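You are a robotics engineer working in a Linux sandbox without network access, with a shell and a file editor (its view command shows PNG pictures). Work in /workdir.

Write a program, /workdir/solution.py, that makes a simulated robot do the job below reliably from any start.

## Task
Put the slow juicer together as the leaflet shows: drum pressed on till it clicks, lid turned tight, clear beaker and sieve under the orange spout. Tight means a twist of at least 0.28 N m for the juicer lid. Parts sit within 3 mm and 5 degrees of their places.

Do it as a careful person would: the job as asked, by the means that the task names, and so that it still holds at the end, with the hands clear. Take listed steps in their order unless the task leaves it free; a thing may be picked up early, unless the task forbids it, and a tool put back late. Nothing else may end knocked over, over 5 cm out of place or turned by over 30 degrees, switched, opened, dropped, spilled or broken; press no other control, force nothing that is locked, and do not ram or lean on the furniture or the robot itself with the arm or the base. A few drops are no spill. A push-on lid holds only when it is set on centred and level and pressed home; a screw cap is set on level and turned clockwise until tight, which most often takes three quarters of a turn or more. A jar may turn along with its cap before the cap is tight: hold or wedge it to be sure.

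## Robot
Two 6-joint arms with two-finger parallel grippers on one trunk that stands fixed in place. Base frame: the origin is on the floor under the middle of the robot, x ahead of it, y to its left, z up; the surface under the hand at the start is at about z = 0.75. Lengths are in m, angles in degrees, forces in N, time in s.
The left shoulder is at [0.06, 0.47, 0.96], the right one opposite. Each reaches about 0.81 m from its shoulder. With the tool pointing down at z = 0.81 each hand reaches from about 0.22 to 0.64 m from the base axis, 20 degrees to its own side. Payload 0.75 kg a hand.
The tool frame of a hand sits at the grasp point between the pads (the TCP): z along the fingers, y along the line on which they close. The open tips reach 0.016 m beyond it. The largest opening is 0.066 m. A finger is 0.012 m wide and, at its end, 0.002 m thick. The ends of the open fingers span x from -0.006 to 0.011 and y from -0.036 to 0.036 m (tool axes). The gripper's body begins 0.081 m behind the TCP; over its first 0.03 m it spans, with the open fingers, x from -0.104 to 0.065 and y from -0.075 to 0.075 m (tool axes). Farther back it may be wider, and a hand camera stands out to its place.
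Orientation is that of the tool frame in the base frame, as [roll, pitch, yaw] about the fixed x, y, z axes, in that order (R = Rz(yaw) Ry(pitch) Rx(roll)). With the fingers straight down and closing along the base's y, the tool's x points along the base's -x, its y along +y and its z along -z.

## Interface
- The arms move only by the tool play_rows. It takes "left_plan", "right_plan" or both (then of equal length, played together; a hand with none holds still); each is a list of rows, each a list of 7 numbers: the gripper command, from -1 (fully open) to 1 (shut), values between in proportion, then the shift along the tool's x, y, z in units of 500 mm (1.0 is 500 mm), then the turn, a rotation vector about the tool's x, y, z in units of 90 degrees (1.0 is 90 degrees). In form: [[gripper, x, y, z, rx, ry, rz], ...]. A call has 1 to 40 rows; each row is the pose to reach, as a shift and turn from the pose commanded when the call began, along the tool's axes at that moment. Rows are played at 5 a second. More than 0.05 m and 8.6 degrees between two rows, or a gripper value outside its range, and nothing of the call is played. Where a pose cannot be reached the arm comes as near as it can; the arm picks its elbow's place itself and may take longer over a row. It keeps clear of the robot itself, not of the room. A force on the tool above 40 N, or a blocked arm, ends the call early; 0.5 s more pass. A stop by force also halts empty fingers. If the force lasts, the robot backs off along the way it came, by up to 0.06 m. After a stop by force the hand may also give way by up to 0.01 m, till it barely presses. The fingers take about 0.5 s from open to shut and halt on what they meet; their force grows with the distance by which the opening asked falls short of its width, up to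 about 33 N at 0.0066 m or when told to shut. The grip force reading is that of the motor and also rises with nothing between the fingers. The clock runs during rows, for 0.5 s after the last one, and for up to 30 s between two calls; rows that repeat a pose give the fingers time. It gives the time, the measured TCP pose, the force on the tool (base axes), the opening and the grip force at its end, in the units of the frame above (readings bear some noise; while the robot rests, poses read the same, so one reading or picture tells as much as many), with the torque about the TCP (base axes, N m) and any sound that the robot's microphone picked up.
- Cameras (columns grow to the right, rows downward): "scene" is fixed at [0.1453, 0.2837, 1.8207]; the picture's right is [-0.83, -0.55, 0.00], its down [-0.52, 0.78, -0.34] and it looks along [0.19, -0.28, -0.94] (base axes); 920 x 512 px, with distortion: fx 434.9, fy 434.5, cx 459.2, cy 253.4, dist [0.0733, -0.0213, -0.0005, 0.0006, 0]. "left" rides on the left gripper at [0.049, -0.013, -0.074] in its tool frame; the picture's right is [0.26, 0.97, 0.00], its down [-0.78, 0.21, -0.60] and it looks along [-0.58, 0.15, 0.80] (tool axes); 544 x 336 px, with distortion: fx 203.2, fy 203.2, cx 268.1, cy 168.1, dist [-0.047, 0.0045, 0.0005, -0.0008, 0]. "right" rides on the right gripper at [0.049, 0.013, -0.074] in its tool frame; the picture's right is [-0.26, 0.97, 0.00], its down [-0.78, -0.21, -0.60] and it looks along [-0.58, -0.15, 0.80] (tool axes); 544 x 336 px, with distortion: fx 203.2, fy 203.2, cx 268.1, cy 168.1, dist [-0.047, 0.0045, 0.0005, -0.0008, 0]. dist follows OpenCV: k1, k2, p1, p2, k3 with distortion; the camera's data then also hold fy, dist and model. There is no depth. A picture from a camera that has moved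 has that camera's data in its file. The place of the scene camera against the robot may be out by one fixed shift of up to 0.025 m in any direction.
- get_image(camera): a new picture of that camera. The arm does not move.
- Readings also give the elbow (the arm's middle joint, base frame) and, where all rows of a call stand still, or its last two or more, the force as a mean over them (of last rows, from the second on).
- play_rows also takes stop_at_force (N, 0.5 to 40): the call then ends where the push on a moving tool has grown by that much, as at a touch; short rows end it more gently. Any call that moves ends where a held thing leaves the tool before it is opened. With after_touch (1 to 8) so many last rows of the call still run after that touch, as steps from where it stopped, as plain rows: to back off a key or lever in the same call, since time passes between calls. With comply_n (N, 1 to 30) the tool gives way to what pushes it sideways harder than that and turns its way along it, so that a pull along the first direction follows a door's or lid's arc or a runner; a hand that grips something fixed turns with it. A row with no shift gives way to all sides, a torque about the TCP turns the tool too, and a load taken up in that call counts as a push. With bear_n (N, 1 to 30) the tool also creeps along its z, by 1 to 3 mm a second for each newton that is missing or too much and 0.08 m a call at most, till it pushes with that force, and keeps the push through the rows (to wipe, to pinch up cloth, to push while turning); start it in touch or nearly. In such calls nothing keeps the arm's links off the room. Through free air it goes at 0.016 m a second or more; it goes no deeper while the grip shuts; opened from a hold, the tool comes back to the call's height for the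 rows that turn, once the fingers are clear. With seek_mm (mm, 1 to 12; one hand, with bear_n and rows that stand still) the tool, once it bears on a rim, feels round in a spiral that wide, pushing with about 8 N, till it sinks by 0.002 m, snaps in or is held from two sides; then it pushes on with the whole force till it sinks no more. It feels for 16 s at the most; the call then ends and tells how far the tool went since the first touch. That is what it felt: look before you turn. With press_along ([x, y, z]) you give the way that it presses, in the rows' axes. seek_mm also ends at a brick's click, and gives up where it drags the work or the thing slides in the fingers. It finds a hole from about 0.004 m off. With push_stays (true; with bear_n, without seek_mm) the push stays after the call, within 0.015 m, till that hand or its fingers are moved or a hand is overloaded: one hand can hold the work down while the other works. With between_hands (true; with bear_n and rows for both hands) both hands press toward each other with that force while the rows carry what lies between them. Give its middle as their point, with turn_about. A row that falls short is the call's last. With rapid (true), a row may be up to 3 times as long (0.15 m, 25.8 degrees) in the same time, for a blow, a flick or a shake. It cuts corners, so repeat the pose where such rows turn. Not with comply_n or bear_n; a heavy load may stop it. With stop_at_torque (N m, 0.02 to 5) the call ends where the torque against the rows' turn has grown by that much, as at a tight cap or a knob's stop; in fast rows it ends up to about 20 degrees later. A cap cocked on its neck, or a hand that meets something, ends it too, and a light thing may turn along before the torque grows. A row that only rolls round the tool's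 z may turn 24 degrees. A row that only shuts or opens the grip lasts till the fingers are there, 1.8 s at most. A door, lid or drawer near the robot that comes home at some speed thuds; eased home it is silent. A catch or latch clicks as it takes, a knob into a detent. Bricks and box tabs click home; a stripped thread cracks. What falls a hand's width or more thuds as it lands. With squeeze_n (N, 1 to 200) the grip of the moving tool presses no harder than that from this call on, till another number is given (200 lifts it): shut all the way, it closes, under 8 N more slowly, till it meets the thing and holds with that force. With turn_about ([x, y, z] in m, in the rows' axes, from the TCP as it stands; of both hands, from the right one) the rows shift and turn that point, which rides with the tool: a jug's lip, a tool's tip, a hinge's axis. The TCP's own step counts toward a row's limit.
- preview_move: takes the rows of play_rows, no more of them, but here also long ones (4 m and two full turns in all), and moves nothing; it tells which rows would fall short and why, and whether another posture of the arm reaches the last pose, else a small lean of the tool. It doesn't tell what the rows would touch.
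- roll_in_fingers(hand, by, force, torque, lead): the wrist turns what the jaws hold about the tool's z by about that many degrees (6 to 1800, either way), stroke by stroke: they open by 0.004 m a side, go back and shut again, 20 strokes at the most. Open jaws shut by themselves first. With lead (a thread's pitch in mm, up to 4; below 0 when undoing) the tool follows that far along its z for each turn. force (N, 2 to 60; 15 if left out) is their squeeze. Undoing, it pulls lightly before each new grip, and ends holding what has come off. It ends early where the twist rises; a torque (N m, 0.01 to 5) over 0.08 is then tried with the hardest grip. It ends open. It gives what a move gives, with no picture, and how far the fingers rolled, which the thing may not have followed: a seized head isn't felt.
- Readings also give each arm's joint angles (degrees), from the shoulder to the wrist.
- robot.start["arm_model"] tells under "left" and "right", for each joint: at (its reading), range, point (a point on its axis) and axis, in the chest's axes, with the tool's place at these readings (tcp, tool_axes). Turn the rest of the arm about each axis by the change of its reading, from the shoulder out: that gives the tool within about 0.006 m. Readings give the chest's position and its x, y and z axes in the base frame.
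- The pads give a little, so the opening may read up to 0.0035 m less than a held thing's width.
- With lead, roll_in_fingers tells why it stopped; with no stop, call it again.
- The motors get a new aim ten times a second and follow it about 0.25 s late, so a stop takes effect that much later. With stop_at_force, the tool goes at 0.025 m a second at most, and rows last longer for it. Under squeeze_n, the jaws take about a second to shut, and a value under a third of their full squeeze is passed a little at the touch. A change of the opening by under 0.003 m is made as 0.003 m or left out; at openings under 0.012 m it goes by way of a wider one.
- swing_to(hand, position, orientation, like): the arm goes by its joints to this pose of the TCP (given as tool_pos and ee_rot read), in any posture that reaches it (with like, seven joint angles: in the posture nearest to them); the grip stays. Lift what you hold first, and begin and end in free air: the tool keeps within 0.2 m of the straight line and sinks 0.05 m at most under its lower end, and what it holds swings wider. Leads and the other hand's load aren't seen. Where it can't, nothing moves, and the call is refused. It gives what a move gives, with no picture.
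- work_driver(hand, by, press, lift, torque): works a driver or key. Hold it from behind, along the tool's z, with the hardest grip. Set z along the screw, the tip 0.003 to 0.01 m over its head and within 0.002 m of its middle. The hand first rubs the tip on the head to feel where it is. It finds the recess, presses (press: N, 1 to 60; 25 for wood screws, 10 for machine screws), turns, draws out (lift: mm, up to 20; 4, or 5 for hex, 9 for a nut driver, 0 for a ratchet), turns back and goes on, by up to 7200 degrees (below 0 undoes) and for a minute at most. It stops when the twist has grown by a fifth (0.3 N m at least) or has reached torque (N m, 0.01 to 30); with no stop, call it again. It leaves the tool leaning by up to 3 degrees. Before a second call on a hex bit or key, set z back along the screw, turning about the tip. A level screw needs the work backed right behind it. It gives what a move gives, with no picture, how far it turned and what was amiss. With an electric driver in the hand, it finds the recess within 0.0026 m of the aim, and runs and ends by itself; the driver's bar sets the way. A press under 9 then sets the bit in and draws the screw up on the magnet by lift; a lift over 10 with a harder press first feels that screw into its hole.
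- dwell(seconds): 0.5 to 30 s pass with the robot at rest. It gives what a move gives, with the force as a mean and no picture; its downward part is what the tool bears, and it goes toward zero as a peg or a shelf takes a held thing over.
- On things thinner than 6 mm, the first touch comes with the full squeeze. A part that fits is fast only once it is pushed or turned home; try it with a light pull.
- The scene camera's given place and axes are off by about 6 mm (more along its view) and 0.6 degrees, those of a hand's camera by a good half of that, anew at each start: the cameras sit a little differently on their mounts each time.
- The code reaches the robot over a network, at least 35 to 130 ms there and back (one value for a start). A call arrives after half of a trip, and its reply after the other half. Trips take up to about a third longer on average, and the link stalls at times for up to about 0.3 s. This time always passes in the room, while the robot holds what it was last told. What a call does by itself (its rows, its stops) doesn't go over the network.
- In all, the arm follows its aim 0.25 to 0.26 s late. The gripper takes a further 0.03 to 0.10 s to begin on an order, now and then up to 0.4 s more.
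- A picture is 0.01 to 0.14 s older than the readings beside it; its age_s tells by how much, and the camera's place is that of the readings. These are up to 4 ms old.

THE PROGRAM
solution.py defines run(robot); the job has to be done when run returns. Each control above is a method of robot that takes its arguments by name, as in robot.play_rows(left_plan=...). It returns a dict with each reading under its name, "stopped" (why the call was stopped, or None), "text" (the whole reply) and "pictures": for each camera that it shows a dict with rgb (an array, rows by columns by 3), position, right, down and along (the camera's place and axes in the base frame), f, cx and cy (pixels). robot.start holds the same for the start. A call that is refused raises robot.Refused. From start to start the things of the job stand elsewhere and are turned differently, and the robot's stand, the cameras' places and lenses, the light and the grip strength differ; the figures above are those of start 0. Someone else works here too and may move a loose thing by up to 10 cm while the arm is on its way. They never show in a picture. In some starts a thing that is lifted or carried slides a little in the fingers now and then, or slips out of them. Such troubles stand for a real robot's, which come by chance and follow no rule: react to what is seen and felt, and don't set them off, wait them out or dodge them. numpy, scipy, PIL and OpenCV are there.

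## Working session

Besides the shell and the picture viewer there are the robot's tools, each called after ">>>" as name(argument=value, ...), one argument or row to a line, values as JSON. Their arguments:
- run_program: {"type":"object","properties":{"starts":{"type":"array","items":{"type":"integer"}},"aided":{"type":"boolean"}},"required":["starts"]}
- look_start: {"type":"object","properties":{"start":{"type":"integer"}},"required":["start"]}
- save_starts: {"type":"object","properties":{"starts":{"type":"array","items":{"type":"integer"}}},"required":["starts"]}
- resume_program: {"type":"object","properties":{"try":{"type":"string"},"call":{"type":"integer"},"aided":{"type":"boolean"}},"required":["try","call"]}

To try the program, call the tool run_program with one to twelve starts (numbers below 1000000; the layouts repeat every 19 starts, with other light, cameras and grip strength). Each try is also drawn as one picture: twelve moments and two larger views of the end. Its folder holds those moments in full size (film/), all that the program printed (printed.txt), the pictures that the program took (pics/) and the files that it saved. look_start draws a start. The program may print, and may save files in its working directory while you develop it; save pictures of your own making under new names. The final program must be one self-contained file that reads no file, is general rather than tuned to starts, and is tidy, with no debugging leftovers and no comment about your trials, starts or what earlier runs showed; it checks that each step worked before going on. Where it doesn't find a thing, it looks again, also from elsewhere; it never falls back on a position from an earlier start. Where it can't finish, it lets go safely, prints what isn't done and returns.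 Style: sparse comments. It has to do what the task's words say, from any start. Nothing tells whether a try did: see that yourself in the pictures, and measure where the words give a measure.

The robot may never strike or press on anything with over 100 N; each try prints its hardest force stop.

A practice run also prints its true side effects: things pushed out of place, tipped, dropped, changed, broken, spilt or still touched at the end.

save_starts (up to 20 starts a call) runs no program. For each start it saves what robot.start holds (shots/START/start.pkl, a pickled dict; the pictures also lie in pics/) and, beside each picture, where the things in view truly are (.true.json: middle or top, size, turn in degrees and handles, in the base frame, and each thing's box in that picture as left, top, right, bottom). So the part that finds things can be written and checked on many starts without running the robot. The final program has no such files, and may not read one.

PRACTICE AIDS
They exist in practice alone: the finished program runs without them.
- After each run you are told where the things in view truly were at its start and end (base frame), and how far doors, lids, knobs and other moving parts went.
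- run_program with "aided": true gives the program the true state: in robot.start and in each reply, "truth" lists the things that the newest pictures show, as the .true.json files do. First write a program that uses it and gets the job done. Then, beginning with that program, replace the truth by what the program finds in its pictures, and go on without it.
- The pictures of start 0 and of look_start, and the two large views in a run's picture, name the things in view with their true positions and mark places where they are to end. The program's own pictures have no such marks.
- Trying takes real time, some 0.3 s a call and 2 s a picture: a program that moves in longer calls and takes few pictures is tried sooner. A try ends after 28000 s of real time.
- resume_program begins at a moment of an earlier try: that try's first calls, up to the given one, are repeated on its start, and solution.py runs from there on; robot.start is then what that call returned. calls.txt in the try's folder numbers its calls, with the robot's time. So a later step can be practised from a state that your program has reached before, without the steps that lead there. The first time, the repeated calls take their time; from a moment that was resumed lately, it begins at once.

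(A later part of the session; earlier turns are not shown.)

```bash
cd /workdir; ls; ls src tools; wc -l src/*.py; diff -r src src_v060 && echo same
```

```text
pics
runs
shots
solution.py
src
src_v018
src_v021
src_v037
src_v038
src_v040
src_v045
src_v054
src_v055
src_v060
start0
tools
view
src:
10_geometry.py
20_shape.py
25_parts.py
30_view.py
40_belief.py
50_arm.py
60_room.py
70_search.py
75_things.py
80_job.py

tools:
astray.py
b1.pkl
b1.py
b2.py
b3.py
base.py
build.py
bundle.py
cal0.py
cases.py
catches.py
core.py
dbg.py
dev.py
e1.py
e2.py
e3.py
e4.py
e5.py
e6.py
fing.npy
fing.py
fing2.npy
fing2.py
fing3.py
firstwatch.py
grips.py
k1.py
k2.py
k3.py
k4.py
loc.py
models.txt
mont.py
mounts.npy
mounts2.npy
mv.py
ov.py
oval.py
plot.py
pm.py
r1.py
r121.py
r135.py
replay.py
rp.py
rp2.py
s1.py
s2.py
s3.py
seatstats.py
sl.py
slides.py
solution_v021.py
solution_v055.py
solution_v060.py
ss.py
ss2.py
sub.py
t1.py
tape.py
twists.py
vis.py
ws.py
ws2.py
ws3.py
ws4.py
x1.py
x10.py
x11.py
x12.py
x13.py
x14.py
x15.py
x16.py
x2.py
x3.py
x4.py
x5.py
x6.py
x7.py
x8.py
x9.py
yaw.py
yaw2.py
zoom.py
zs.py
zs2.py
   87 src/10_geometry.py
  107 src/20_shape.py
   56 src/25_parts.py
   71 src/30_view.py
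  143 src/40_belief.py
  255 src/50_arm.py
   32 src/60_room.py
   85 src/70_search.py
  111 src/75_things.py
  682 src/80_job.py
 1629 total
same
```

```bash
cd /workdir; cat src/75_things.py; sed -n 1,330p src/80_job.py
```

```text
# ---------------------------------------------------------------- the juicer (sizes in mm)

TRAY_FLOOR = .1, .145


class Thing(Frame):
    """A frame with a shape, patches of colour, and upright posts (x, y, radius, top) that enclose it.
    A true sighting shows the share plain of its edges."""

    def __init__(self, belief, name, shape, patches, posts, plain):
        super().__init__(belief, None, np.zeros(6), None, shape)
        self.name, self.patches, self.bulk, self.plain = name, patches, np.array(posts, float) * MM, plain
        self.height = self.bulk[:, 3].max()

    @property
    def place(self):
        return self.world()[:3, 3]

    def posts(self):
        tops = apply(self.world(), self.bulk[:, [0, 1, 3]])
        return np.c_[tops[:, :2], self.bulk[:, 2], tops[:, 2]]

    def cloud(self):
        a = np.arange(12) * 30 * DEG
        return np.array([(x + r * c, y + r * s, z) for x, y, r, top in self.bulk for z in (0, top)
                         for c, s in [(0, 0), *zip(np.cos(a), np.sin(a))]])


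class Part(Thing):
    """A part with its seat on its host. It meets the host at entry above the seat, the fit is close from gate on,
    and it comes down to rest; it is let go drop above that. It is held at height hold,
    across its middle or by a wall that lies reach from it. Fallen on its side, it has the lean and height lies."""

    def __init__(self, belief, name, shape, patches, posts, host, seat, entry, gate, hold, width, plain,
                 reach=0, rest=0, tilts=(20, 45), squeeze=200, keyed=False, drop=-3, lies=None):
        super().__init__(belief, name, shape, patches, posts, plain)
        self.host, self.seat, self.tilts, self.squeeze = host, np.array(seat) * MM, tilts, squeeze
        self.entry, self.gate, self.rest, self.drop = entry * MM, gate * MM, rest * MM, drop * MM
        self.hold, self.width, self.reach = hold * MM, width * MM, reach * MM
        self.opening = min(self.width + 20 * MM, OPEN)
        self.keyed, self.lies, self.fitted = keyed, lies, False
        self.own_shape, self.last, self.heading = shape, None, None

    def goal(self, above=0.0):
        return self.host.world() @ pose(self.seat + above * UP)

    def offset(self):
        """How far it is beside its seat, how far above it, and how much it leans."""
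        D = inv(self.goal()) @ self.world()
        return norm(D[:2, 3]), D[2, 3], lean(D)

    def sits(self):
        aside, above, leaning = self.offset()
        return aside < 2.4 * MM and abs(above - self.rest / 2) < 2.7 * MM + self.rest / 2 and leaning < 3.5

    def by_seat(self):
        """Whether it is, or last was, over its seat."""
        spot = self.last if self.T is None else self.place
        return spot is not None and norm((spot - self.goal()[:3, 3])[:2]) < .05

    def lose(self):
        self.last, self.T, self.shape, self.pivot = self.place, None, self.own_shape, np.eye(4)

    def postures(self):
        """The turns in which it is looked for, with the height of its origin."""
        yield [turn('z', angle) for angle in range(0, 360, 6 if self.keyed else 360)], 0
        if self.lies and self.last is not None:
            yield [turn('z', angle) @ turn('y', self.lies[0]) for angle in range(0, 360, 10)], self.lies[1] * MM

    def grasp(self, T, heading, tilt, side):
        """The hand's pose for holding it at T. On its side it is taken from its top end, whatever the heading."""
        R = pointing(bearing(-tilt * T[:3, 2]) if fallen(T) else heading, tilt)
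        return pose(apply(T, self.hold * UP) + side * self.reach * R[:, 1] - R @ PINCH, R)


def juicer(b):
    """The trays, the base, and the parts in the leaflet's order."""
    trays = [Thing(b, side + ' tray', TRAY, [patch('teal', 97, 6, (0, y)) for y in (45, -45)],
                   [(0, 0, 1, 10)], plain=.4) for side in ('left', 'right')]
    base = Thing(b, 'base', BASE, [*(patch('ivory', 15, z, (-20, 0)) for z in (40, 70)),
                                   *(patch('dark', 8, 11, (-45, y)) for y in (-115, -60, 60, 115))],
                 [(0, 0, 54, 110), (0, 0, 7, 127), (0, 90, 60, 17), (0, -90, 60, 17)], plain=.56)
    clear = Part(b, 'clear beaker', CLEAR, [patch('glass', 18, 40)], [(0, 0, 30, 64)],
                 base, (0, 94, 12), entry=5, gate=5, hold=44, width=59, plain=.37, drop=1, lies=(90, 29.5))
    black = Part(b, 'black beaker', BLACK, [patch('black', 18, 50)], [(0, 0, 30, 64)],
                 base, (0, -94, 12), entry=5, gate=5, hold=44, width=58, plain=.52, drop=1, lies=(90, 29.2))
    sieve = Part(b, 'sieve', SIEVE, [patch('steel', 26, 24)], [(0, 0, 30, 31)],
                 clear, (0, 0, 42), entry=22, gate=10, hold=27.5, width=58, plain=.53, drop=10.5, lies=(66, 18.5))
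    drum = Part(b, 'drum', DRUM,
                [patch('dark', 6, 10, (0, -62)), patch('orange', 2, 9, (0, 81)), patch('glass', 28, 25)],
                [(0, 0, 43, 50), (0, -55, 16, 20), (0, -72, 16, 20), (0, 55, 9, 17), (0, 77, 9, 17)],
                base, (0, 0, 100), entry=26, gate=10, hold=36, width=2.5, plain=.42, reach=41.8, rest=1, keyed=True)
    seal = Part(b, 'seal', SEAL, [patch('orange', 13.5, 7)], [(0, 0, 17, 10)],
                drum, (0, 0, 5), entry=36, gate=21, hold=7.5, width=32, plain=.66, tilts=(5, 40), squeeze=2.5, drop=2.5)
    cage = Part(b, 'cage', CAGE, [patch('green', 36, 50)], [(0, 0, 38, 55)],
                drum, (0, 0, 5), entry=45, gate=8, hold=51, width=3, plain=.58, reach=36, drop=2.5, lies=(90, 37.5))
    strainer = Part(b, 'strainer', STRAINER, [patch('dark', 31, 60)], [(0, 0, 33, 65)],
                    drum, (0, 0, 5), entry=55, gate=10, hold=60.5, width=3.5, plain=.55,
                    reach=31, drop=2.5, lies=(79, 22))
    auger = Part(b, 'auger', AUGER, [patch('brown', 10, 32)], [(0, 0, 22, 45), (0, 0, 8, 68)],
                 drum, (0, 0, 15), entry=55, gate=11, hold=62, width=13.5, plain=.52, tilts=(20, 50), lies=(80, 16))
    lid = Part(b, 'lid', LID, [patch('glass', 30, 25)], [(0, 0, 47, 38), (0, 0, 23, 85)],
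               drum, (0, 0, 40), entry=42, gate=10, hold=66, width=46, plain=.41, rest=3, tilts=(35, 55))
    cone = Part(b, 'feed cone', CONE, [patch('cream', 25, 22)], [(0, 0, 31, 34)],
                lid, (0, 0, 72), entry=13, gate=13, hold=30, width=61, plain=.55,
                tilts=(35, 55), squeeze=9, lies=(65, 17))
    pusher = Part(b, 'pusher', PUSHER, [patch('dark', 9, 40)], [(0, 0, 21, 45), (0, 0, 14, 71)],
                  cone, (0, 0, -23), entry=57, gate=38, hold=60, width=27, plain=.52, tilts=(30, 60), lies=(83, 15.7))
    return trays, base, [clear, black, sieve, drum, seal, cage, strainer, auger, lid, cone, pusher]


# ---------------------------------------------------------------- the job

class Job:
    # Doubts about a part: it is where it was; it has shifted; it has tipped.
    STANDING = spread(.5, .3, .2, 1), spread(7, .3, .2, 8), spread(5, 5, 9, 4)
    HELD = spread(.4, .4, .5, .5), spread(3, 3, 5, 4), spread(5, 9, 10, 6)
    SEATED = spread(.3, .3, .3, .3), spread(3, 5, 5, 4), spread(5, 12, 12, 8)
    FAINT_SIGHTING, CLEAR_SIGHTING = .27, .4

    def __init__(self, robot):
        self.robot, self.belief = robot, Belief()
        self.arms = [Arm(robot, self.belief, name) for name in ('left', 'right')]
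        self.trays, self.base, self.parts = juicer(self.belief)
        self.drum, self.seal, self.lid = (self.parts[k] for k in (3, 4, 8))
        self.things = [*self.trays, self.base, *self.parts]
        self.turned, self.lenience = 0, 0

    # ---- moving

    def other(self, arm):
        return self.arms[arm is self.arms[0]]

    def nearer(self, point):
        return min(self.arms, key=lambda arm: norm(arm.shoulder - point))

    def posts(self, *without):
        """What stands about, with the table, the shoulders and the clutter behind the trays."""
        posts = [t.posts() for t in self.things if t.T is not None and t not in without]
        posts += [[(*arm.shoulder[:2], .07, arm.shoulder[2] + .05)] for arm in self.arms]
        for x, y, _ in (tray.place for tray in self.trays if tray.T is not None):
            posts += [[(x + .18, y + dy, .06, TABLE + .11), (x + .24, y + dy, .06, TABLE + .27)]
                      for dy in (-.16, -.08, 0, .08, .16)]
        return np.vstack([*posts, [(0, 0, 9, TABLE - 5 * MM)]])

    def cloud(self, arm):
        points = hand_cloud(arm.width)
        return np.vstack([points, apply(arm.load.T, arm.load.cloud())]) if arm.load else points

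    def travel(self, arm, goal):
        """Goes to the goal, over whatever stands in the way."""
        start, cloud, posts = arm.pose, self.cloud(arm), self.posts(arm.load)
        end, routes = arm.angles(goal), []
        if end is None:
            raise Trouble(f'the {arm.name} arm cannot reach')
        for height in min(start[2, 3], goal[2, 3]) + np.arange(0, .31, .025):
            tops = [arm.within_reach(shifted(T, max(height - T[2, 3], 0) * UP)) for T in (start, goal)]
            corners = [arm.joints.q, arm.angles(tops[0], arm.joints.q), arm.angles(tops[1], end), end]
            if any(q is None for q in corners):
                continue
            room = min(gaps(apply(arm.pose_at(q), cloud), posts).min() for q in np.linspace(*corners[1:3], 20))
            routes.append((room, corners))
            if room > .025:
                break
        if not routes:
            raise Trouble(f'the {arm.name} arm finds no way')
        corners, path = max(routes, key=first)[1], []
        for a, b, pace in zip(corners, corners[1:], (.018, .028, .018)):
            d = gap(chain(a)[0], chain(b)[0])
            if norm(b - a) > .05:
                path += list(np.linspace(a, b, int(max(norm(d[:3]), norm(d[3:]) * .3) / pace) + 2)[1:])
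        if path and not arm.follow(path) and (arm.blocked or not all(map(arm.jump, corners[1:]))):
            raise Trouble(f'the {arm.name} arm was held up')
        if not arm.synced:
            arm.jump(end)

    def vantage(self, arm, point, distance, slope, swing=0):
        """A pose from which the hand's camera sees the point just under the fingertips."""
        options, cloud, posts = [], hand_cloud(OPEN), self.posts()
        for more in range(0, 40, 5):
            for farther in np.arange(0, .13, .03):
                for aside in range(-60, 61, 15):
                    R = pointing(arm.heading(point) + swing + aside, slope + more - 23)
                    ray = R @ [-np.sin(17 * DEG), arm.side * .06, np.cos(17 * DEG)]
                    T = pose(point - ray * (distance + farther) - R @ arm.camera.T[:3, 3], R)
                    options.append(((more / 15) ** 2 + (farther / .05) ** 2 + (aside / 30) ** 2, T))
        best = np.inf, None
        for cost, T in sorted(options, key=first):
            if cost < best[0]:
                cost += strain(arm.angles(T)) + 20 * crowding(apply(T, cloud), posts, .035)
                best = min(best, (cost, T), key=first)
        if best[1] is None:
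            raise Trouble(f'the {arm.name} arm finds no place to look from')
        return best[1]

    def park(self, arm):
        if norm(arm.rest - arm.joints.q) > 5:
            self.travel(arm, arm.pose_at(arm.rest))

    def rise(self):
        """Opens the empty hands and lifts both clear."""
        for arm in self.arms:
            if not arm.load and arm.opening < OPEN:
                self.open(arm, arm.width + 14 * MM)
            clear = arm.within_reach(shifted(drawn_back(arm.pose, 0 if arm.load else .03), .03 * UP))
            q = arm.angles(clear, arm.joints.q)
            if arm.pose[2, 3] < 1.05 and q is not None:
                arm.follow(np.linspace(arm.joints.q, q, 10)[1:])

    def use(self, arm):
        self.park(self.other(arm))
        return arm

    # ---- seeing

    def assembly(self):
        return [self.base, *(part for part in self.parts if part.fitted)]

    def see(self, arm, thing, doubts, least, amid=False, margin=.05):
        """Fits the thing under each doubt about its pose in turn, keeps the best fit, and tells whether the share
        least of its edges was found. With amid, the assembly is fitted too and has to show, till the thing is in it."""
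        assembly = self.assembly() if amid else []
        things = [thing, *(other for other in assembly if other is not thing)]
        view, start, trials = arm.look(), self.belief.state(), []
        for k, doubt in enumerate(doubts):
            self.belief.restore(start)
            self.belief.loosen(thing, doubt)
            shares = self.belief.fit(view, arm.camera, things)
            trials.append((shares[0] - margin * k, dict(zip(things, shares)), self.belief.state()))
        merit, shares, state = max(trials, key=first)
        entered = thing is arm.load and thing.offset()[1] < thing.entry
        needed = (.26 if thing is self.lid else .4) - self.lenience
        astray = amid and not entered and max(map(shares.get, assembly)) < needed
        self.belief.restore(state if merit > least and not astray else start)
        if astray:
            raise Astray
        return merit > least

    def chart(self, arm):
        view = arm.look()
        self.belief.fit(view, arm.camera, arm.fingers, .3)
        return Chart(view, [(finger.shape, finger.world()) for finger in arm.fingers])

    def locate(self, thing):
        """Finds a tray or the base on its stretch of the table, looking from one place after the other."""
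        y = dict(zip((*self.trays, self.base), (.33, -.33, 0)))[thing]
        places, turns = grid((.2, y - .25), (.75, y + .25), TABLE, 4 * MM), [turn('z', a) for a in range(-45, 46, 3)]
        things, slope = (self.assembly(), 45) if thing is self.base else ([thing], 15)
        for x, aside, steeper in ((.45, -.01, 0), (.52, .07, 10), (.37, -.08, 5), (.45, .01, 15)):
            point = np.array([x, y + aside, TABLE])
            arm = min(self.arms, key=lambda arm: (bool(arm.load), norm(arm.shoulder - point)))
            self.use(arm).opening = OPEN
            self.travel(arm, self.vantage(arm, point, .45, slope + steeper))
            chart = self.chart(arm)
            trials = [(thing.plain, self.belief.state())]
            for _, T in candidates([chart], thing, places, turns, 3):
                self.belief.put(thing, T, spread(25, .5, .1, 5))
                share = self.belief.fit(chart.view, arm.camera, things)[0]
                trials.append((share - 2 * norm(thing.place - T[:3, 3]), self.belief.state()))
                self.belief.restore(trials[0][1])
            merit, state = max(trials, key=first)
            self.belief.restore(state)
            if merit > thing.plain:
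                return
        raise Trouble(f'the {thing.name} was not found')

    def floor(self, places):
        """The places, each at the height of what bears it."""
        places = places * [1, 1, 0] + TABLE * UP
        for thing, size, height in (*((tray, TRAY_FLOOR, 4) for tray in self.trays), (self.base, (.06, .135), 12)):
            places[(abs(apply(inv(thing.world()), places)[:, :2]) < size).all(1), 2] += height * MM
        return places

    def survey(self, arm, middle, size):
        """Looks for the missing parts about a point, from three sides. Gives (score, part, pose, against what)."""
        mark, charts = min((*self.trays, self.base), key=lambda thing: norm(thing.place - middle)), []
        self.use(arm).opening = OPEN
        for aside, distance, slope, swing in ((0, .31, 15, 0), (.05, .27, 35, 15), (-.05, .27, 40, -35)):
            point = middle + [-.02, arm.side * aside, .02]
            self.travel(arm, self.vantage(arm, point, distance, slope, arm.side * swing))
            chart = self.chart(arm)
            self.belief.fit(chart.view, arm.camera, [mark], .22)
            charts.append((chart, inv(mark.world()) @ chart.view.T))
        for chart, T in charts:
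            chart.view.T = mark.world() @ T
        places, found = self.floor(grid(middle[:2] - size, middle[:2] + size, 0)), []
        for part in self.missing():
            for turns, height in part.postures():
                found += [(score, part, inv(mark.world()) @ T, mark)
                          for score, T in candidates([chart for chart, _ in charts], part, places + height * UP, turns)]
        return found

    def adopt(self, found):
        """Takes the best sighting of each missing part; where something else is thought to stand, only a clear one."""
        for score, part, T, mark in sorted(found, key=first, reverse=True):
            taken = np.vstack([t.posts()[0] for t in (self.base, *self.parts) if t.T is not None])
            middle = part.height / 2 * UP
            room = norm(taken[:, :2] - apply(mark.world() @ T, middle)[:2], axis=1) - taken[:, 2]
            if part.T is None and score > (self.FAINT_SIGHTING if room.min() > 0 else self.CLEAR_SIGHTING):
                part.pivot = pose(middle, T[:3, :3].T)
                self.belief.put(part, T, spread(2.5, .7, .3, 4), mark)
                self.belief.attach(part, None)

    def missing(self):
        return [part for part in self.parts if part.T is None]

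    def find_all(self):
        for arm in self.arms:
            arm.jump(arm.rest)
        for thing in (*self.trays, self.base):
            self.locate(thing)
        self.adopt([item for arm, tray in zip(self.arms, self.trays)
                    for item in self.survey(arm, tray.place, (.115, .16))])

    def start_over(self):
        """Forgets what was learnt about the arms and the loose parts, and looks for everything anew."""
        self.rise()
        for arm in self.arms:
            self.park(arm)
            arm.forget()
        for part in self.parts:
            if part.parent is None:
                part.T = None
        self.find_all()

    def seek(self, part):
        """Looks for a part where it last was, then all about the trays and the base, till it is clearly seen."""
        found = []
        spots = [] if part.last is None else [np.array([*part.last[:2], TABLE])]
        spots += [thing.place + [0, dy, 0] for thing in (*self.trays, self.base) for dy in (-.09, .09)]
        for spot in spots:
            try:
                found += self.survey(self.nearer(spot), spot, (.17, .17))
            except Trouble as trouble:
                print(f'While looking for the {part.name}: {trouble}.')
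            if any(score > self.CLEAR_SIGHTING and other is part for score, other, _, _ in found):
                break
        self.adopt(found)
        if part.T is None:
            raise Trouble('it was not found')

    def orient(self, part):
        """Looks across the spouts of a keyed part to tell how it is turned."""
        arm = self.use(self.nearer(part.place))
        arm.opening, swing = OPEN, (bearing(part.world()[:3, 0]) - arm.heading(part.place) + 90) % 180 - 90
        self.travel(arm, self.vantage(arm, part.place, .25, 25, swing))
        self.see(arm, part, self.STANDING, part.plain)
        turns = [part.world()[:3, :3] @ turn('z', angle) for angle in range(-40, 41)]
        for _, T in candidates([self.chart(arm)], part, part.place[None], turns, 1):
            part.T = T

    # ---- the base

    def view_base(self, arm):
        self.use(arm).opening = OPEN
        for slope, swing in ((45, 0), (55, -30)):
            self.travel(arm, self.vantage(arm, self.base.place + .06 * UP, .22, slope, arm.side * swing))
            if not self.see(arm, self.base, [spread(1, .1, .05, .5)], self.base.plain - .05, amid=True):
                raise Astray

    def pull(self, arm, goal):
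        """Pinches the front of the base's collar and slides the base toward the goal, lifting so that it stays flat.
        Stops short where it begins to tip or the fingers creep up."""
        base, options = self.base, []
        for swing in range(60, 91, 5):
            for tilt in range(30, 66, 5):
                R = pointing(bearing(base.world()[:3, 0]) - arm.side * swing, tilt)
                T = pose(.106 * UP - arm.side * .0457 * R[:, 1] - R @ PINCH, R)
                cost = sum(strain(arm.angles(shifted(T, p))) for p in (base.place + .02 * UP, goal))
                options.append((3 * cost + (90 - swing) / 25 + (tilt - 30) / 25, T))
        hold = min(options, key=first)[1]
        arm.opening = 24 * MM
        self.travel(arm, drawn_back(shifted(hold, base.place), .045))
        self.see(arm, base, (spread(.5, .1, .05, .3), spread(8, .1, .05, 5)), .4, amid=True)
        arm.glide(shifted(hold, base.place), pace=.006)
        arm.settle(shifted(hold, base.place), 1.5 * MM, 3)
        arm.grip(0, 5)
        self.belief.attach(base, arm.hand)
        base.pivot = pose(apply(inv(base.T), PINCH))
        start, seen, way = arm.pose, base.world(), goal - base.place
        force, pinch = 9 * way / norm(way) + 11 * UP, pose(apply(start, PINCH))
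        for share in (*np.linspace(0, 1, int(norm(way) / .022) + 2), 1):
            steer = turn('z', 1.5 * np.clip(bearing(self.trays[0].world()[:3, 0]) - bearing(seen[:3, 0]), -6, 6))
            target = pinch @ pose(share * way, steer) @ inv(pinch) @ start
            q = arm.angles(target, arm.joints.q)
            if q is None or not arm.push(force, q, 4) or arm.width < 2 * MM:
                break
            self.see(arm, base, [spread(.7, 1, 1, 1), spread(1, 1, 5, 2)], .3)
            seen, miss = base.world(), target[:3, 3] - arm.pose[:3, 3]
            if lean(seen) > 4.5 or miss[2] < -5 * MM:
                break
            force = np.clip(force + miss * [300, 300, 0] + max(lean(seen) - 1, 0) * UP, -28, (28, 28, 15))
        base.pivot, edge = np.eye(4), pose([-.059, 0, 0])
        self.belief.put(base, level(seen @ edge, TABLE) @ inv(edge), spread(5, .3, .1, 3))
        arm.glide(arm.pose, free=False)
        arm.grip(24 * MM)
        arm.glide(arm.within_reach(drawn_back(arm.pose, .05)))

    def bring_base(self):
        """Draws the base, while it is bare, forward between the trays, till both hands can work over it.
        Then they look at it in turn: a base that is moved between their looks would set them at odds."""
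        lost = False
        for attempt in range(14):
            try:
                if lost:
                    self.start_over()
                    lost = False
                arm = self.nearer(self.base.place)
                self.view_base(arm)
                middle = np.mean([tray.place for tray in self.trays], axis=0)
                across = abs(arm.shoulder[1]) + abs(middle[1])
                easy = arm.shoulder[0] + np.sqrt(max(.565 ** 2 - across ** 2, .25 ** 2))
                goal = np.array([max(middle[0] - .035, easy), middle[1], TABLE])
                if self.base.place[0] < goal[0] + .018 + .004 * attempt or self.parts[0].fitted:
                    self.view_base(self.other(arm))
                    return self.view_base(arm)
                self.pull(arm, goal)
            except Trouble as trouble:
                print(f'Base: {trouble}; looking again.')
                lost = True
        raise Trouble('the base could not be brought within reach')

    # ---- holding

    def stance(self, arm, part, T, tilt, side, lift, headings, posts):
        """The cost of holding the part at T with each heading."""
        costs, cloud = [], hand_cloud(part.opening)
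        for heading in headings:
            hand = part.grasp(T, heading, tilt, side)
            cost = max(strain(arm.angles(hand)), strain(arm.angles(shifted(hand, lift * UP))))
            if cost < np.inf:
                cost += 4 * crowding(apply(hand, cloud), posts, .016) + ((heading - arm.heading(T[:3, 3])) / 70) ** 2
            costs.append(cost)
        return np.array(costs)

    def choose(self, arm, part):
        """The cost, tilt, wall and the two headings with which the arm best takes the part to its seat,
        or, if it has fallen, stands it up."""
        headings, options = np.arange(-130, 61, 10) * arm.side, []
```

```bash
cd /workdir; sed -n 330,690p src/80_job.py
```

```text
        headings, options = np.arange(-130, 61, 10) * arm.side, []
        here, there, posts = part.world(), part.goal(), self.posts(part)
        about = self.posts(part, self.drum, self.base) if part is self.seal else posts
        twist = bearing(there[:3, 0]) - bearing(here[:3, 0]) if part.keyed else 0
        for side in (1, -1) if part.reach else (0,):
            for tilt in range(part.tilts[0], part.tilts[1] + 1, 5):
                if fallen(here):
                    for rest in (lean(here) - tilt, tilt - lean(here)):
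                        take, = self.stance(arm, part, here, rest, side, .03, [arm.heading(part.place)], posts)
                        options.append((take + ((abs(rest) - tilt) / 40) ** 2, rest, side, 0, 0))
                    continue
                take = self.stance(arm, part, here, tilt, side, .03, headings - twist, posts)
                give = self.stance(arm, part, there, tilt, side, part.entry + .012, headings, about)
                i, j = (np.argmin(take + give),) * 2 if part.keyed else (np.argmin(take), np.argmin(give))
                cost = take[i] + give[j] + (tilt - part.tilts[0]) / 15
                options.append((cost, tilt, side, headings[i] - twist, headings[j]))
        return min(options, key=first)

    def carrying(self, arm, T, heading=None):
        """The hand's pose that gives the held part the pose T, turned about its axis to suit a heading."""
        hand = T @ inv(arm.load.T)
        return hand if heading is None else T @ pose(R=turn('z', heading - facing(hand))) @ inv(arm.load.T)

    def close(self, arm, part):
        arm.grip(0, 6 if part.squeeze > 10 else 14, squeeze_n=part.squeeze)
        if not part.width - 8 * MM < arm.width < part.width + 3 * MM:
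            raise Trouble('the fingers did not close on it')

    def open(self, arm, opening):
        if arm.load:
            self.belief.attach(arm.load, None)
        arm.load = None
        arm.grip(min(opening, OPEN), squeeze_n=200)

    def fetch(self, part):
        (cost, tilt, side, heading, goal_heading), arm = min(((self.choose(a, part), a) for a in self.arms), key=first)
        if cost == np.inf:
            part.lose()
            raise Trouble('it is out of reach')
        part.heading = None if part.keyed else goal_heading

        def grasp(back=0.0):
            return drawn_back(part.grasp(part.world(), heading, tilt, side), back)

        def approach(back):
            """Looks from there, and again for as long as the part is not where it was thought to be."""
            for _ in range(3):
                if norm(gap(arm.pose, grasp(back))[:3]) > 4 * MM:
                    arm.glide(grasp(back))
                before = part.place
                if not self.see(arm, part, self.STANDING, part.plain - self.lenience):
                    break
                if norm(part.place - before) < 5 * MM:
                    return
            part.lose()
            raise Trouble('it is not where it was')

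        self.use(arm).opening = OPEN
        self.travel(arm, grasp(.075))
        approach(.075)
        arm.opening = part.opening
        clearance = (part.height - part.hold + 14 * MM) / np.cos(tilt * DEG)
        approach(clearance)
        arm.settle(grasp(clearance - 3 * MM), 1 * MM, 3)
        arm.glide(grasp(), pace=.005)
        arm.settle(grasp(), 1 * MM, 3)
        self.close(arm, part)
        arm.load, stood = part, part.world()
        self.belief.attach(part, arm.hand)
        part.pivot = pose(apply(inv(part.T), PINCH))
        arm.glide(arm.within_reach(shifted(arm.pose, .025 * UP)), pace=.005)
        self.belief.loosen(part, spread(.7, .7, 2, 3))
        self.watch(arm, amid=False)
        if apply(inv(part.T), PINCH)[2] > part.hold + 2.7 * MM + self.lenience / 20:
            arm.glide(shifted(arm.pose, stood[:3, 3] - part.place), pace=.005, free=False)
            self.leave(arm, part)
            raise Trouble('it slid in the fingers and has been set back')
        return arm

    def watch(self, arm, amid=True):
        """Sees how the part lies in the fingers, and against the assembly."""
        if arm.load is self.seal:
            self.seal.shape = Squashed(SEAL, self.seal.T[1, :3], arm.width / (34 * MM))
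        if not self.see(arm, arm.load, self.HELD, .3, amid):
            raise Trouble('it is not seen in the fingers')

    def put_down(self, arm):
        """Stands what the hand holds on a free spot of its tray."""
        part, tray = arm.load, self.trays[self.arms.index(arm)]
        self.see(arm, part, self.HELD, part.plain)
        cloud, posts, options = self.cloud(arm), self.posts(part), []
        for spot in apply(tray.world(), grid((-.06, -.1), (.061, .101), 4 * MM, .02)):
            for swing in range(-150, 151, 25):
                T = self.carrying(arm, pose(spot), arm.heading(spot) + swing)
                beyond = (abs(apply(inv(tray.world()) @ T @ part.T, part.cloud())[:, :2]) > TRAY_FLOOR).mean()
                cost = strain(arm.angles(T)) + 10 * crowding(apply(T, cloud), posts, .03) + 30 * beyond
                options.append((cost + abs(swing) / 100, T))
        T = min(options, key=first)[1]
        self.travel(arm, arm.within_reach(shifted(T, .03 * UP)))
        arm.glide(shifted(T, 3 * MM * UP), pace=.005, free=False)
        self.open(arm, part.opening)
        arm.glide(arm.within_reach(drawn_back(arm.pose, part.height - part.hold + .03)), pace=.006)
        part.lose()

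    # ---- fitting

    def over_seat(self, arm, height):
        return self.carrying(arm, arm.load.goal(height), arm.load.heading)

    def deepest(self, arm):
        """How near to its seat a part that is held inside the drum comes before the fingers meet the rim."""
        cloud = hand_cloud(arm.load.width + 6 * MM)
        for height in np.arange(2, 40) * MM:
            points = apply(inv(self.drum.world()) @ self.over_seat(arm, height), cloud)
            if (norm(points[points[:, 2] < self.drum.height + 3 * MM, :2], axis=1) < 40.5 * MM).all():
                break
        return height

    def lower(self, arm, part):
        """Carries the part over its seat and brings it down; where it catches, it is lifted and aimed anew."""
        self.belief.loosen(self.base, spread(.7, .05, .02, .4))
        self.travel(arm, arm.within_reach(drawn_back(self.over_seat(arm, part.entry + .012), .02)))
        self.watch(arm)
        end = self.deepest(arm) if part is self.seal else part.rest + part.drop
        start = max(part.gate, end) + 5 * MM
        if part.entry > start:
            arm.glide(self.over_seat(arm, part.entry + .008), pace=.006)
            self.watch(arm)
            arm.settle(self.over_seat(arm, part.entry + .004), 1.2 * MM, 3)
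        for _ in range(4):
            self.descend(arm, start)
            self.watch(arm)
            arm.settle(self.over_seat(arm, start - 1 * MM), .7 * MM, 4)
            if not self.descend(arm, end):
                self.wiggle(arm)
                self.descend(arm, end)
            self.watch(arm)
            _, above, leaning = part.offset()
            if above < max(end, part.rest) + 3 * MM and leaning < 5:
                break
            start = max(above, end) + 6 * MM
        else:
            if above > min(part.gate + 3 * MM, part.entry - 4 * MM):
                raise Astray('it catches on its way down')
            return
        if part.drop > 0:
            arm.settle(self.over_seat(arm, end), .9 * MM, 5)

    def descend(self, arm, end):
        """Goes to a height over the seat in short steps, and tells whether the part got there."""
        part = arm.load
        start = part.offset()[1]
        for height in np.linspace(start, end, int(abs(start - end) / .007) + 2)[1:]:
            arm.glide(self.over_seat(arm, height), pace=.003, free=height > part.gate + 3 * MM)
            if part.offset()[1] > height + 4.5 * MM:
                break
        return part.offset()[1] < max(end, part.rest) + 2.5 * MM

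    def wiggle(self, arm):
        """Bears lightly on whatever the part has caught on, while circling and twisting it."""
        part, path = arm.load, []
        height = part.offset()[1] - 3 * MM
        axis, hand = part.goal(height), self.over_seat(arm, height)
        for k in range(17):
            aside = turn('z', 45 * k)[:, 0] * min(1 + k / 5, 3, 16 - k) * MM
            twist = turn('z', 0 if part.keyed else 7 * np.sin(k / 8 * np.pi))
            path.append(axis @ pose(aside, twist) @ inv(axis) @ hand)
        arm.glide(*path, pace=.006, free=False)

    def leave(self, arm, part):
        self.open(arm, part.width + (9 if part is self.seal else 14) * MM)
        part.lose()
        arm.glide(arm.within_reach(drawn_back(arm.pose, part.height - part.hold + .03)), pace=.006)
        arm.grip(OPEN, 2)

    def seated(self, arm, part, swings):
        """Whether the part is seen to sit in its place: from where the hand is (None), or from these sides.
        If it does not, it is left where it was seen, or lost."""
        seen = None
        for swing in swings:
            if swing is not None:
                self.use(arm).opening = OPEN
                self.travel(arm, self.vantage(arm, apply(part.goal(), part.height / 2 * UP), .17, 35, arm.side * swing))
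            self.belief.put(part, pose(part.seat + part.rest * UP), spread(1, .7, .7, 2), part.host)
            if self.see(arm, part, self.SEATED, part.plain - .04 - self.lenience, amid=True, margin=.1):
                if part.sits():
                    return True
                seen = part.T
            part.T = seen
        if seen is not None:
            self.belief.attach(part, None)
        return False

    def press(self, part, opening, contact, forces=()):
        """Comes down on the top of a part in its seat, with the fingers' point that lies contact beyond the TCP,
        and pushes with one force after the other till it clicks."""
        arm = self.use(self.nearer(self.base.place))

        def at(height, tilt):
            R = pointing(arm.heading(self.base.place), tilt)
            return pose(part.goal(part.height + height)[:3, 3] - R @ [PINCH[0], 0, contact], R)

        tilt = min(range(5, 26, 5), key=lambda t: strain(arm.angles(at(.03, t))) + t / 40)
        arm.opening = opening
        self.travel(arm, arm.within_reach(at(.055, tilt)))
        self.see(arm, self.base, [spread(.5, .05, .02, .3)], .3, amid=True)
        arm.settle(at(.026, tilt), 1.2 * MM)
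        arm.glide(at(0, tilt), pace=.003, free=False)
        q = arm.joints.q
        for force in forces:
            if self.clicked() or not arm.push(-force * UP, q) or arm.force[2] > 37:
                break
        arm.glide(at(.02, tilt), arm.within_reach(at(.05, tilt)), pace=.006, free=False)

    def clicked(self):
        return any(arm.snaps for arm in self.arms)

    def click(self):
        """Wedges the open fingers into the drum's mouth and pushes it home."""
        self.press(self.drum, OPEN, 0, range(15, 71, 5))
        if not self.clicked():
            raise Trouble('it did not click')

    def screw(self):
        """Turns the lid clockwise, stroke by stroke, till the twist is well over what is asked."""
        lid, options = self.lid, []
        for arm in self.arms:
            for tilt in range(35, 56, 5):
                headings = [h for h in arm.heading(lid.place) + np.arange(-45, 46, 5)
                            if strain(arm.angles(lid.grasp(lid.goal(), h, tilt, 0))) < 1]
                options.append((len(headings) - tilt / 5 - 30 * norm(arm.pose[:3, 3] - lid.place), arm, tilt, headings))
        _, arm, tilt, headings = max(options, key=first)
        if len(headings) < 4:
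            raise Trouble('it is out of reach')
        self.use(arm).opening = OPEN
        self.travel(arm, arm.within_reach(drawn_back(lid.grasp(lid.world(), headings[-1], tilt, 0), .05)))
        while self.turned < 720:
            self.see(arm, lid, [spread(.3, 1, .3, .3)], .3, amid=True)
            arm.glide(lid.grasp(lid.world(), headings[-1], tilt, 0), pace=.006)
            arm.settle(lid.grasp(lid.world(), headings[-1], tilt, 0), 1 * MM, 3)
            self.close(arm, lid)
            start = arm.pose
            twist = self.stroke(arm, headings[-1] - headings[0])
            if twist and self.turned < 45:
                arm.glide(start, pace=.004, free=False)
                arm.load, lid.fitted, self.turned = lid, False, 0
                self.belief.attach(lid, arm.hand)
                raise Trouble('it jams')
            arm.glide(arm.pose, free=False)
            self.open(arm, OPEN)
            if twist:
                arm.glide(arm.within_reach(drawn_back(arm.pose, .05)), pace=.006)
                self.belief.put(lid, pose(lid.seat), spread(.4, .7, .4, 1), lid.host)
                return print(f'The lid is tight: {twist:.2f} N m after {self.turned:.0f} degrees.')
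            arm.glide(*(lid.grasp(lid.world(), h, tilt, 0) for h in headings[::2]), pace=.02)
        raise Trouble('it does not come tight')

    def stroke(self, arm, span):
        """Turns the gripped lid by up to span, in smaller steps as it stiffens; gives the twist if it came tight."""
        axis, twists, angle = pose(self.lid.place), [0, 0], 0
        hold = inv(axis) @ arm.pose
        while angle < span - 2:
            pace = min(7.5 if twists[-1] < .24 else 3.5, span - angle)
            axis[2, 3] = arm.pose[2, 3] - hold[2, 3] - 2 * MM
            path = [arm.angles(axis @ pose(R=turn('z', -angle - share * pace)) @ hold, arm.joints.q)
                    for share in (.4, .8, 1, 1, 1)]
            if any(q is None for q in path):
                break
            way = np.sign(path[-1] - path[0]) * (abs(path[-1] - path[0]) > pace / 40)
            if not arm.play([q + arm.lag.lead(q, way) for q in path]):
                raise Trouble('the turn was cut short')
            angle, self.turned = angle + pace, self.turned + pace
            twists.append((arm.torque + np.cross(arm.pose[:3, 3] - axis[:3, 3], arm.force))[2])
            if twists[-1] > .7 or min(twists[-3:]) > .52:
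                return twists[-1]
        return None

    # ---- the whole

    def set_in(self, part):
        if part.by_seat():
            if part is self.seal:
                self.press(part, 23 * MM, PINCH[2])
            if self.seated(self.nearer(self.base.place), part, (0, -40)):
                return
        if part.T is None:
            self.seek(part)
        if fallen(part.world()):
            self.put_down(self.fetch(part))
            raise Trouble('it lay on its side and has been stood up')
        if part.keyed and part.last is not None:
            self.orient(part)
        arm = self.fetch(part)
        self.lower(arm, part)
        self.leave(arm, part)
        if not self.seated(arm, part, (None, -40)):
            raise Trouble('it does not sit in its place')

    def recover(self, trouble):
        """Frees the hands after a trouble, and finds the base anew if it may have been moved."""
        self.rise()
        if isinstance(trouble, Astray):
            self.locate(self.base)
        for arm in self.arms:
            if arm.load:
                self.put_down(self.use(arm))
        if isinstance(trouble, Astray):
            self.bring_base()

    def mount(self, part):
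        trouble = None
        for attempt in range(8):
            self.lenience = .02 * attempt
            try:
                if trouble:
                    self.recover(trouble)
                if not part.fitted:
                    self.set_in(part)
                    part.fitted = True
                if part is self.drum:
                    self.click()
                if part is self.lid:
                    self.screw()
                return
            except Trouble as error:
                trouble = error
                print(f'{part.name.capitalize()}: {trouble}.')
        part.fitted = False
        raise Trouble(f'the {part.name} could not be fitted')

    def work(self):
        self.find_all()
        self.bring_base()
        for part in self.parts:
            self.mount(part)

    def withdraw(self):
        """Puts down what is held and takes the hands clear."""
        for action, argument in ((self.recover, None), *((self.park, arm) for arm in self.arms)):
            try:
                action(argument)
            except Exception as trouble:
                print(f'While withdrawing: {trouble}.')


def run(robot):
    job = Job(robot)
    try:
        job.work()
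        print('The juicer is put together.')
    except Exception as trouble:
        print(f'Stopped: {trouble}. Not fitted: ' + ', '.join(part.name for part in job.parts if not part.fitted) + '.')
    job.withdraw()
```

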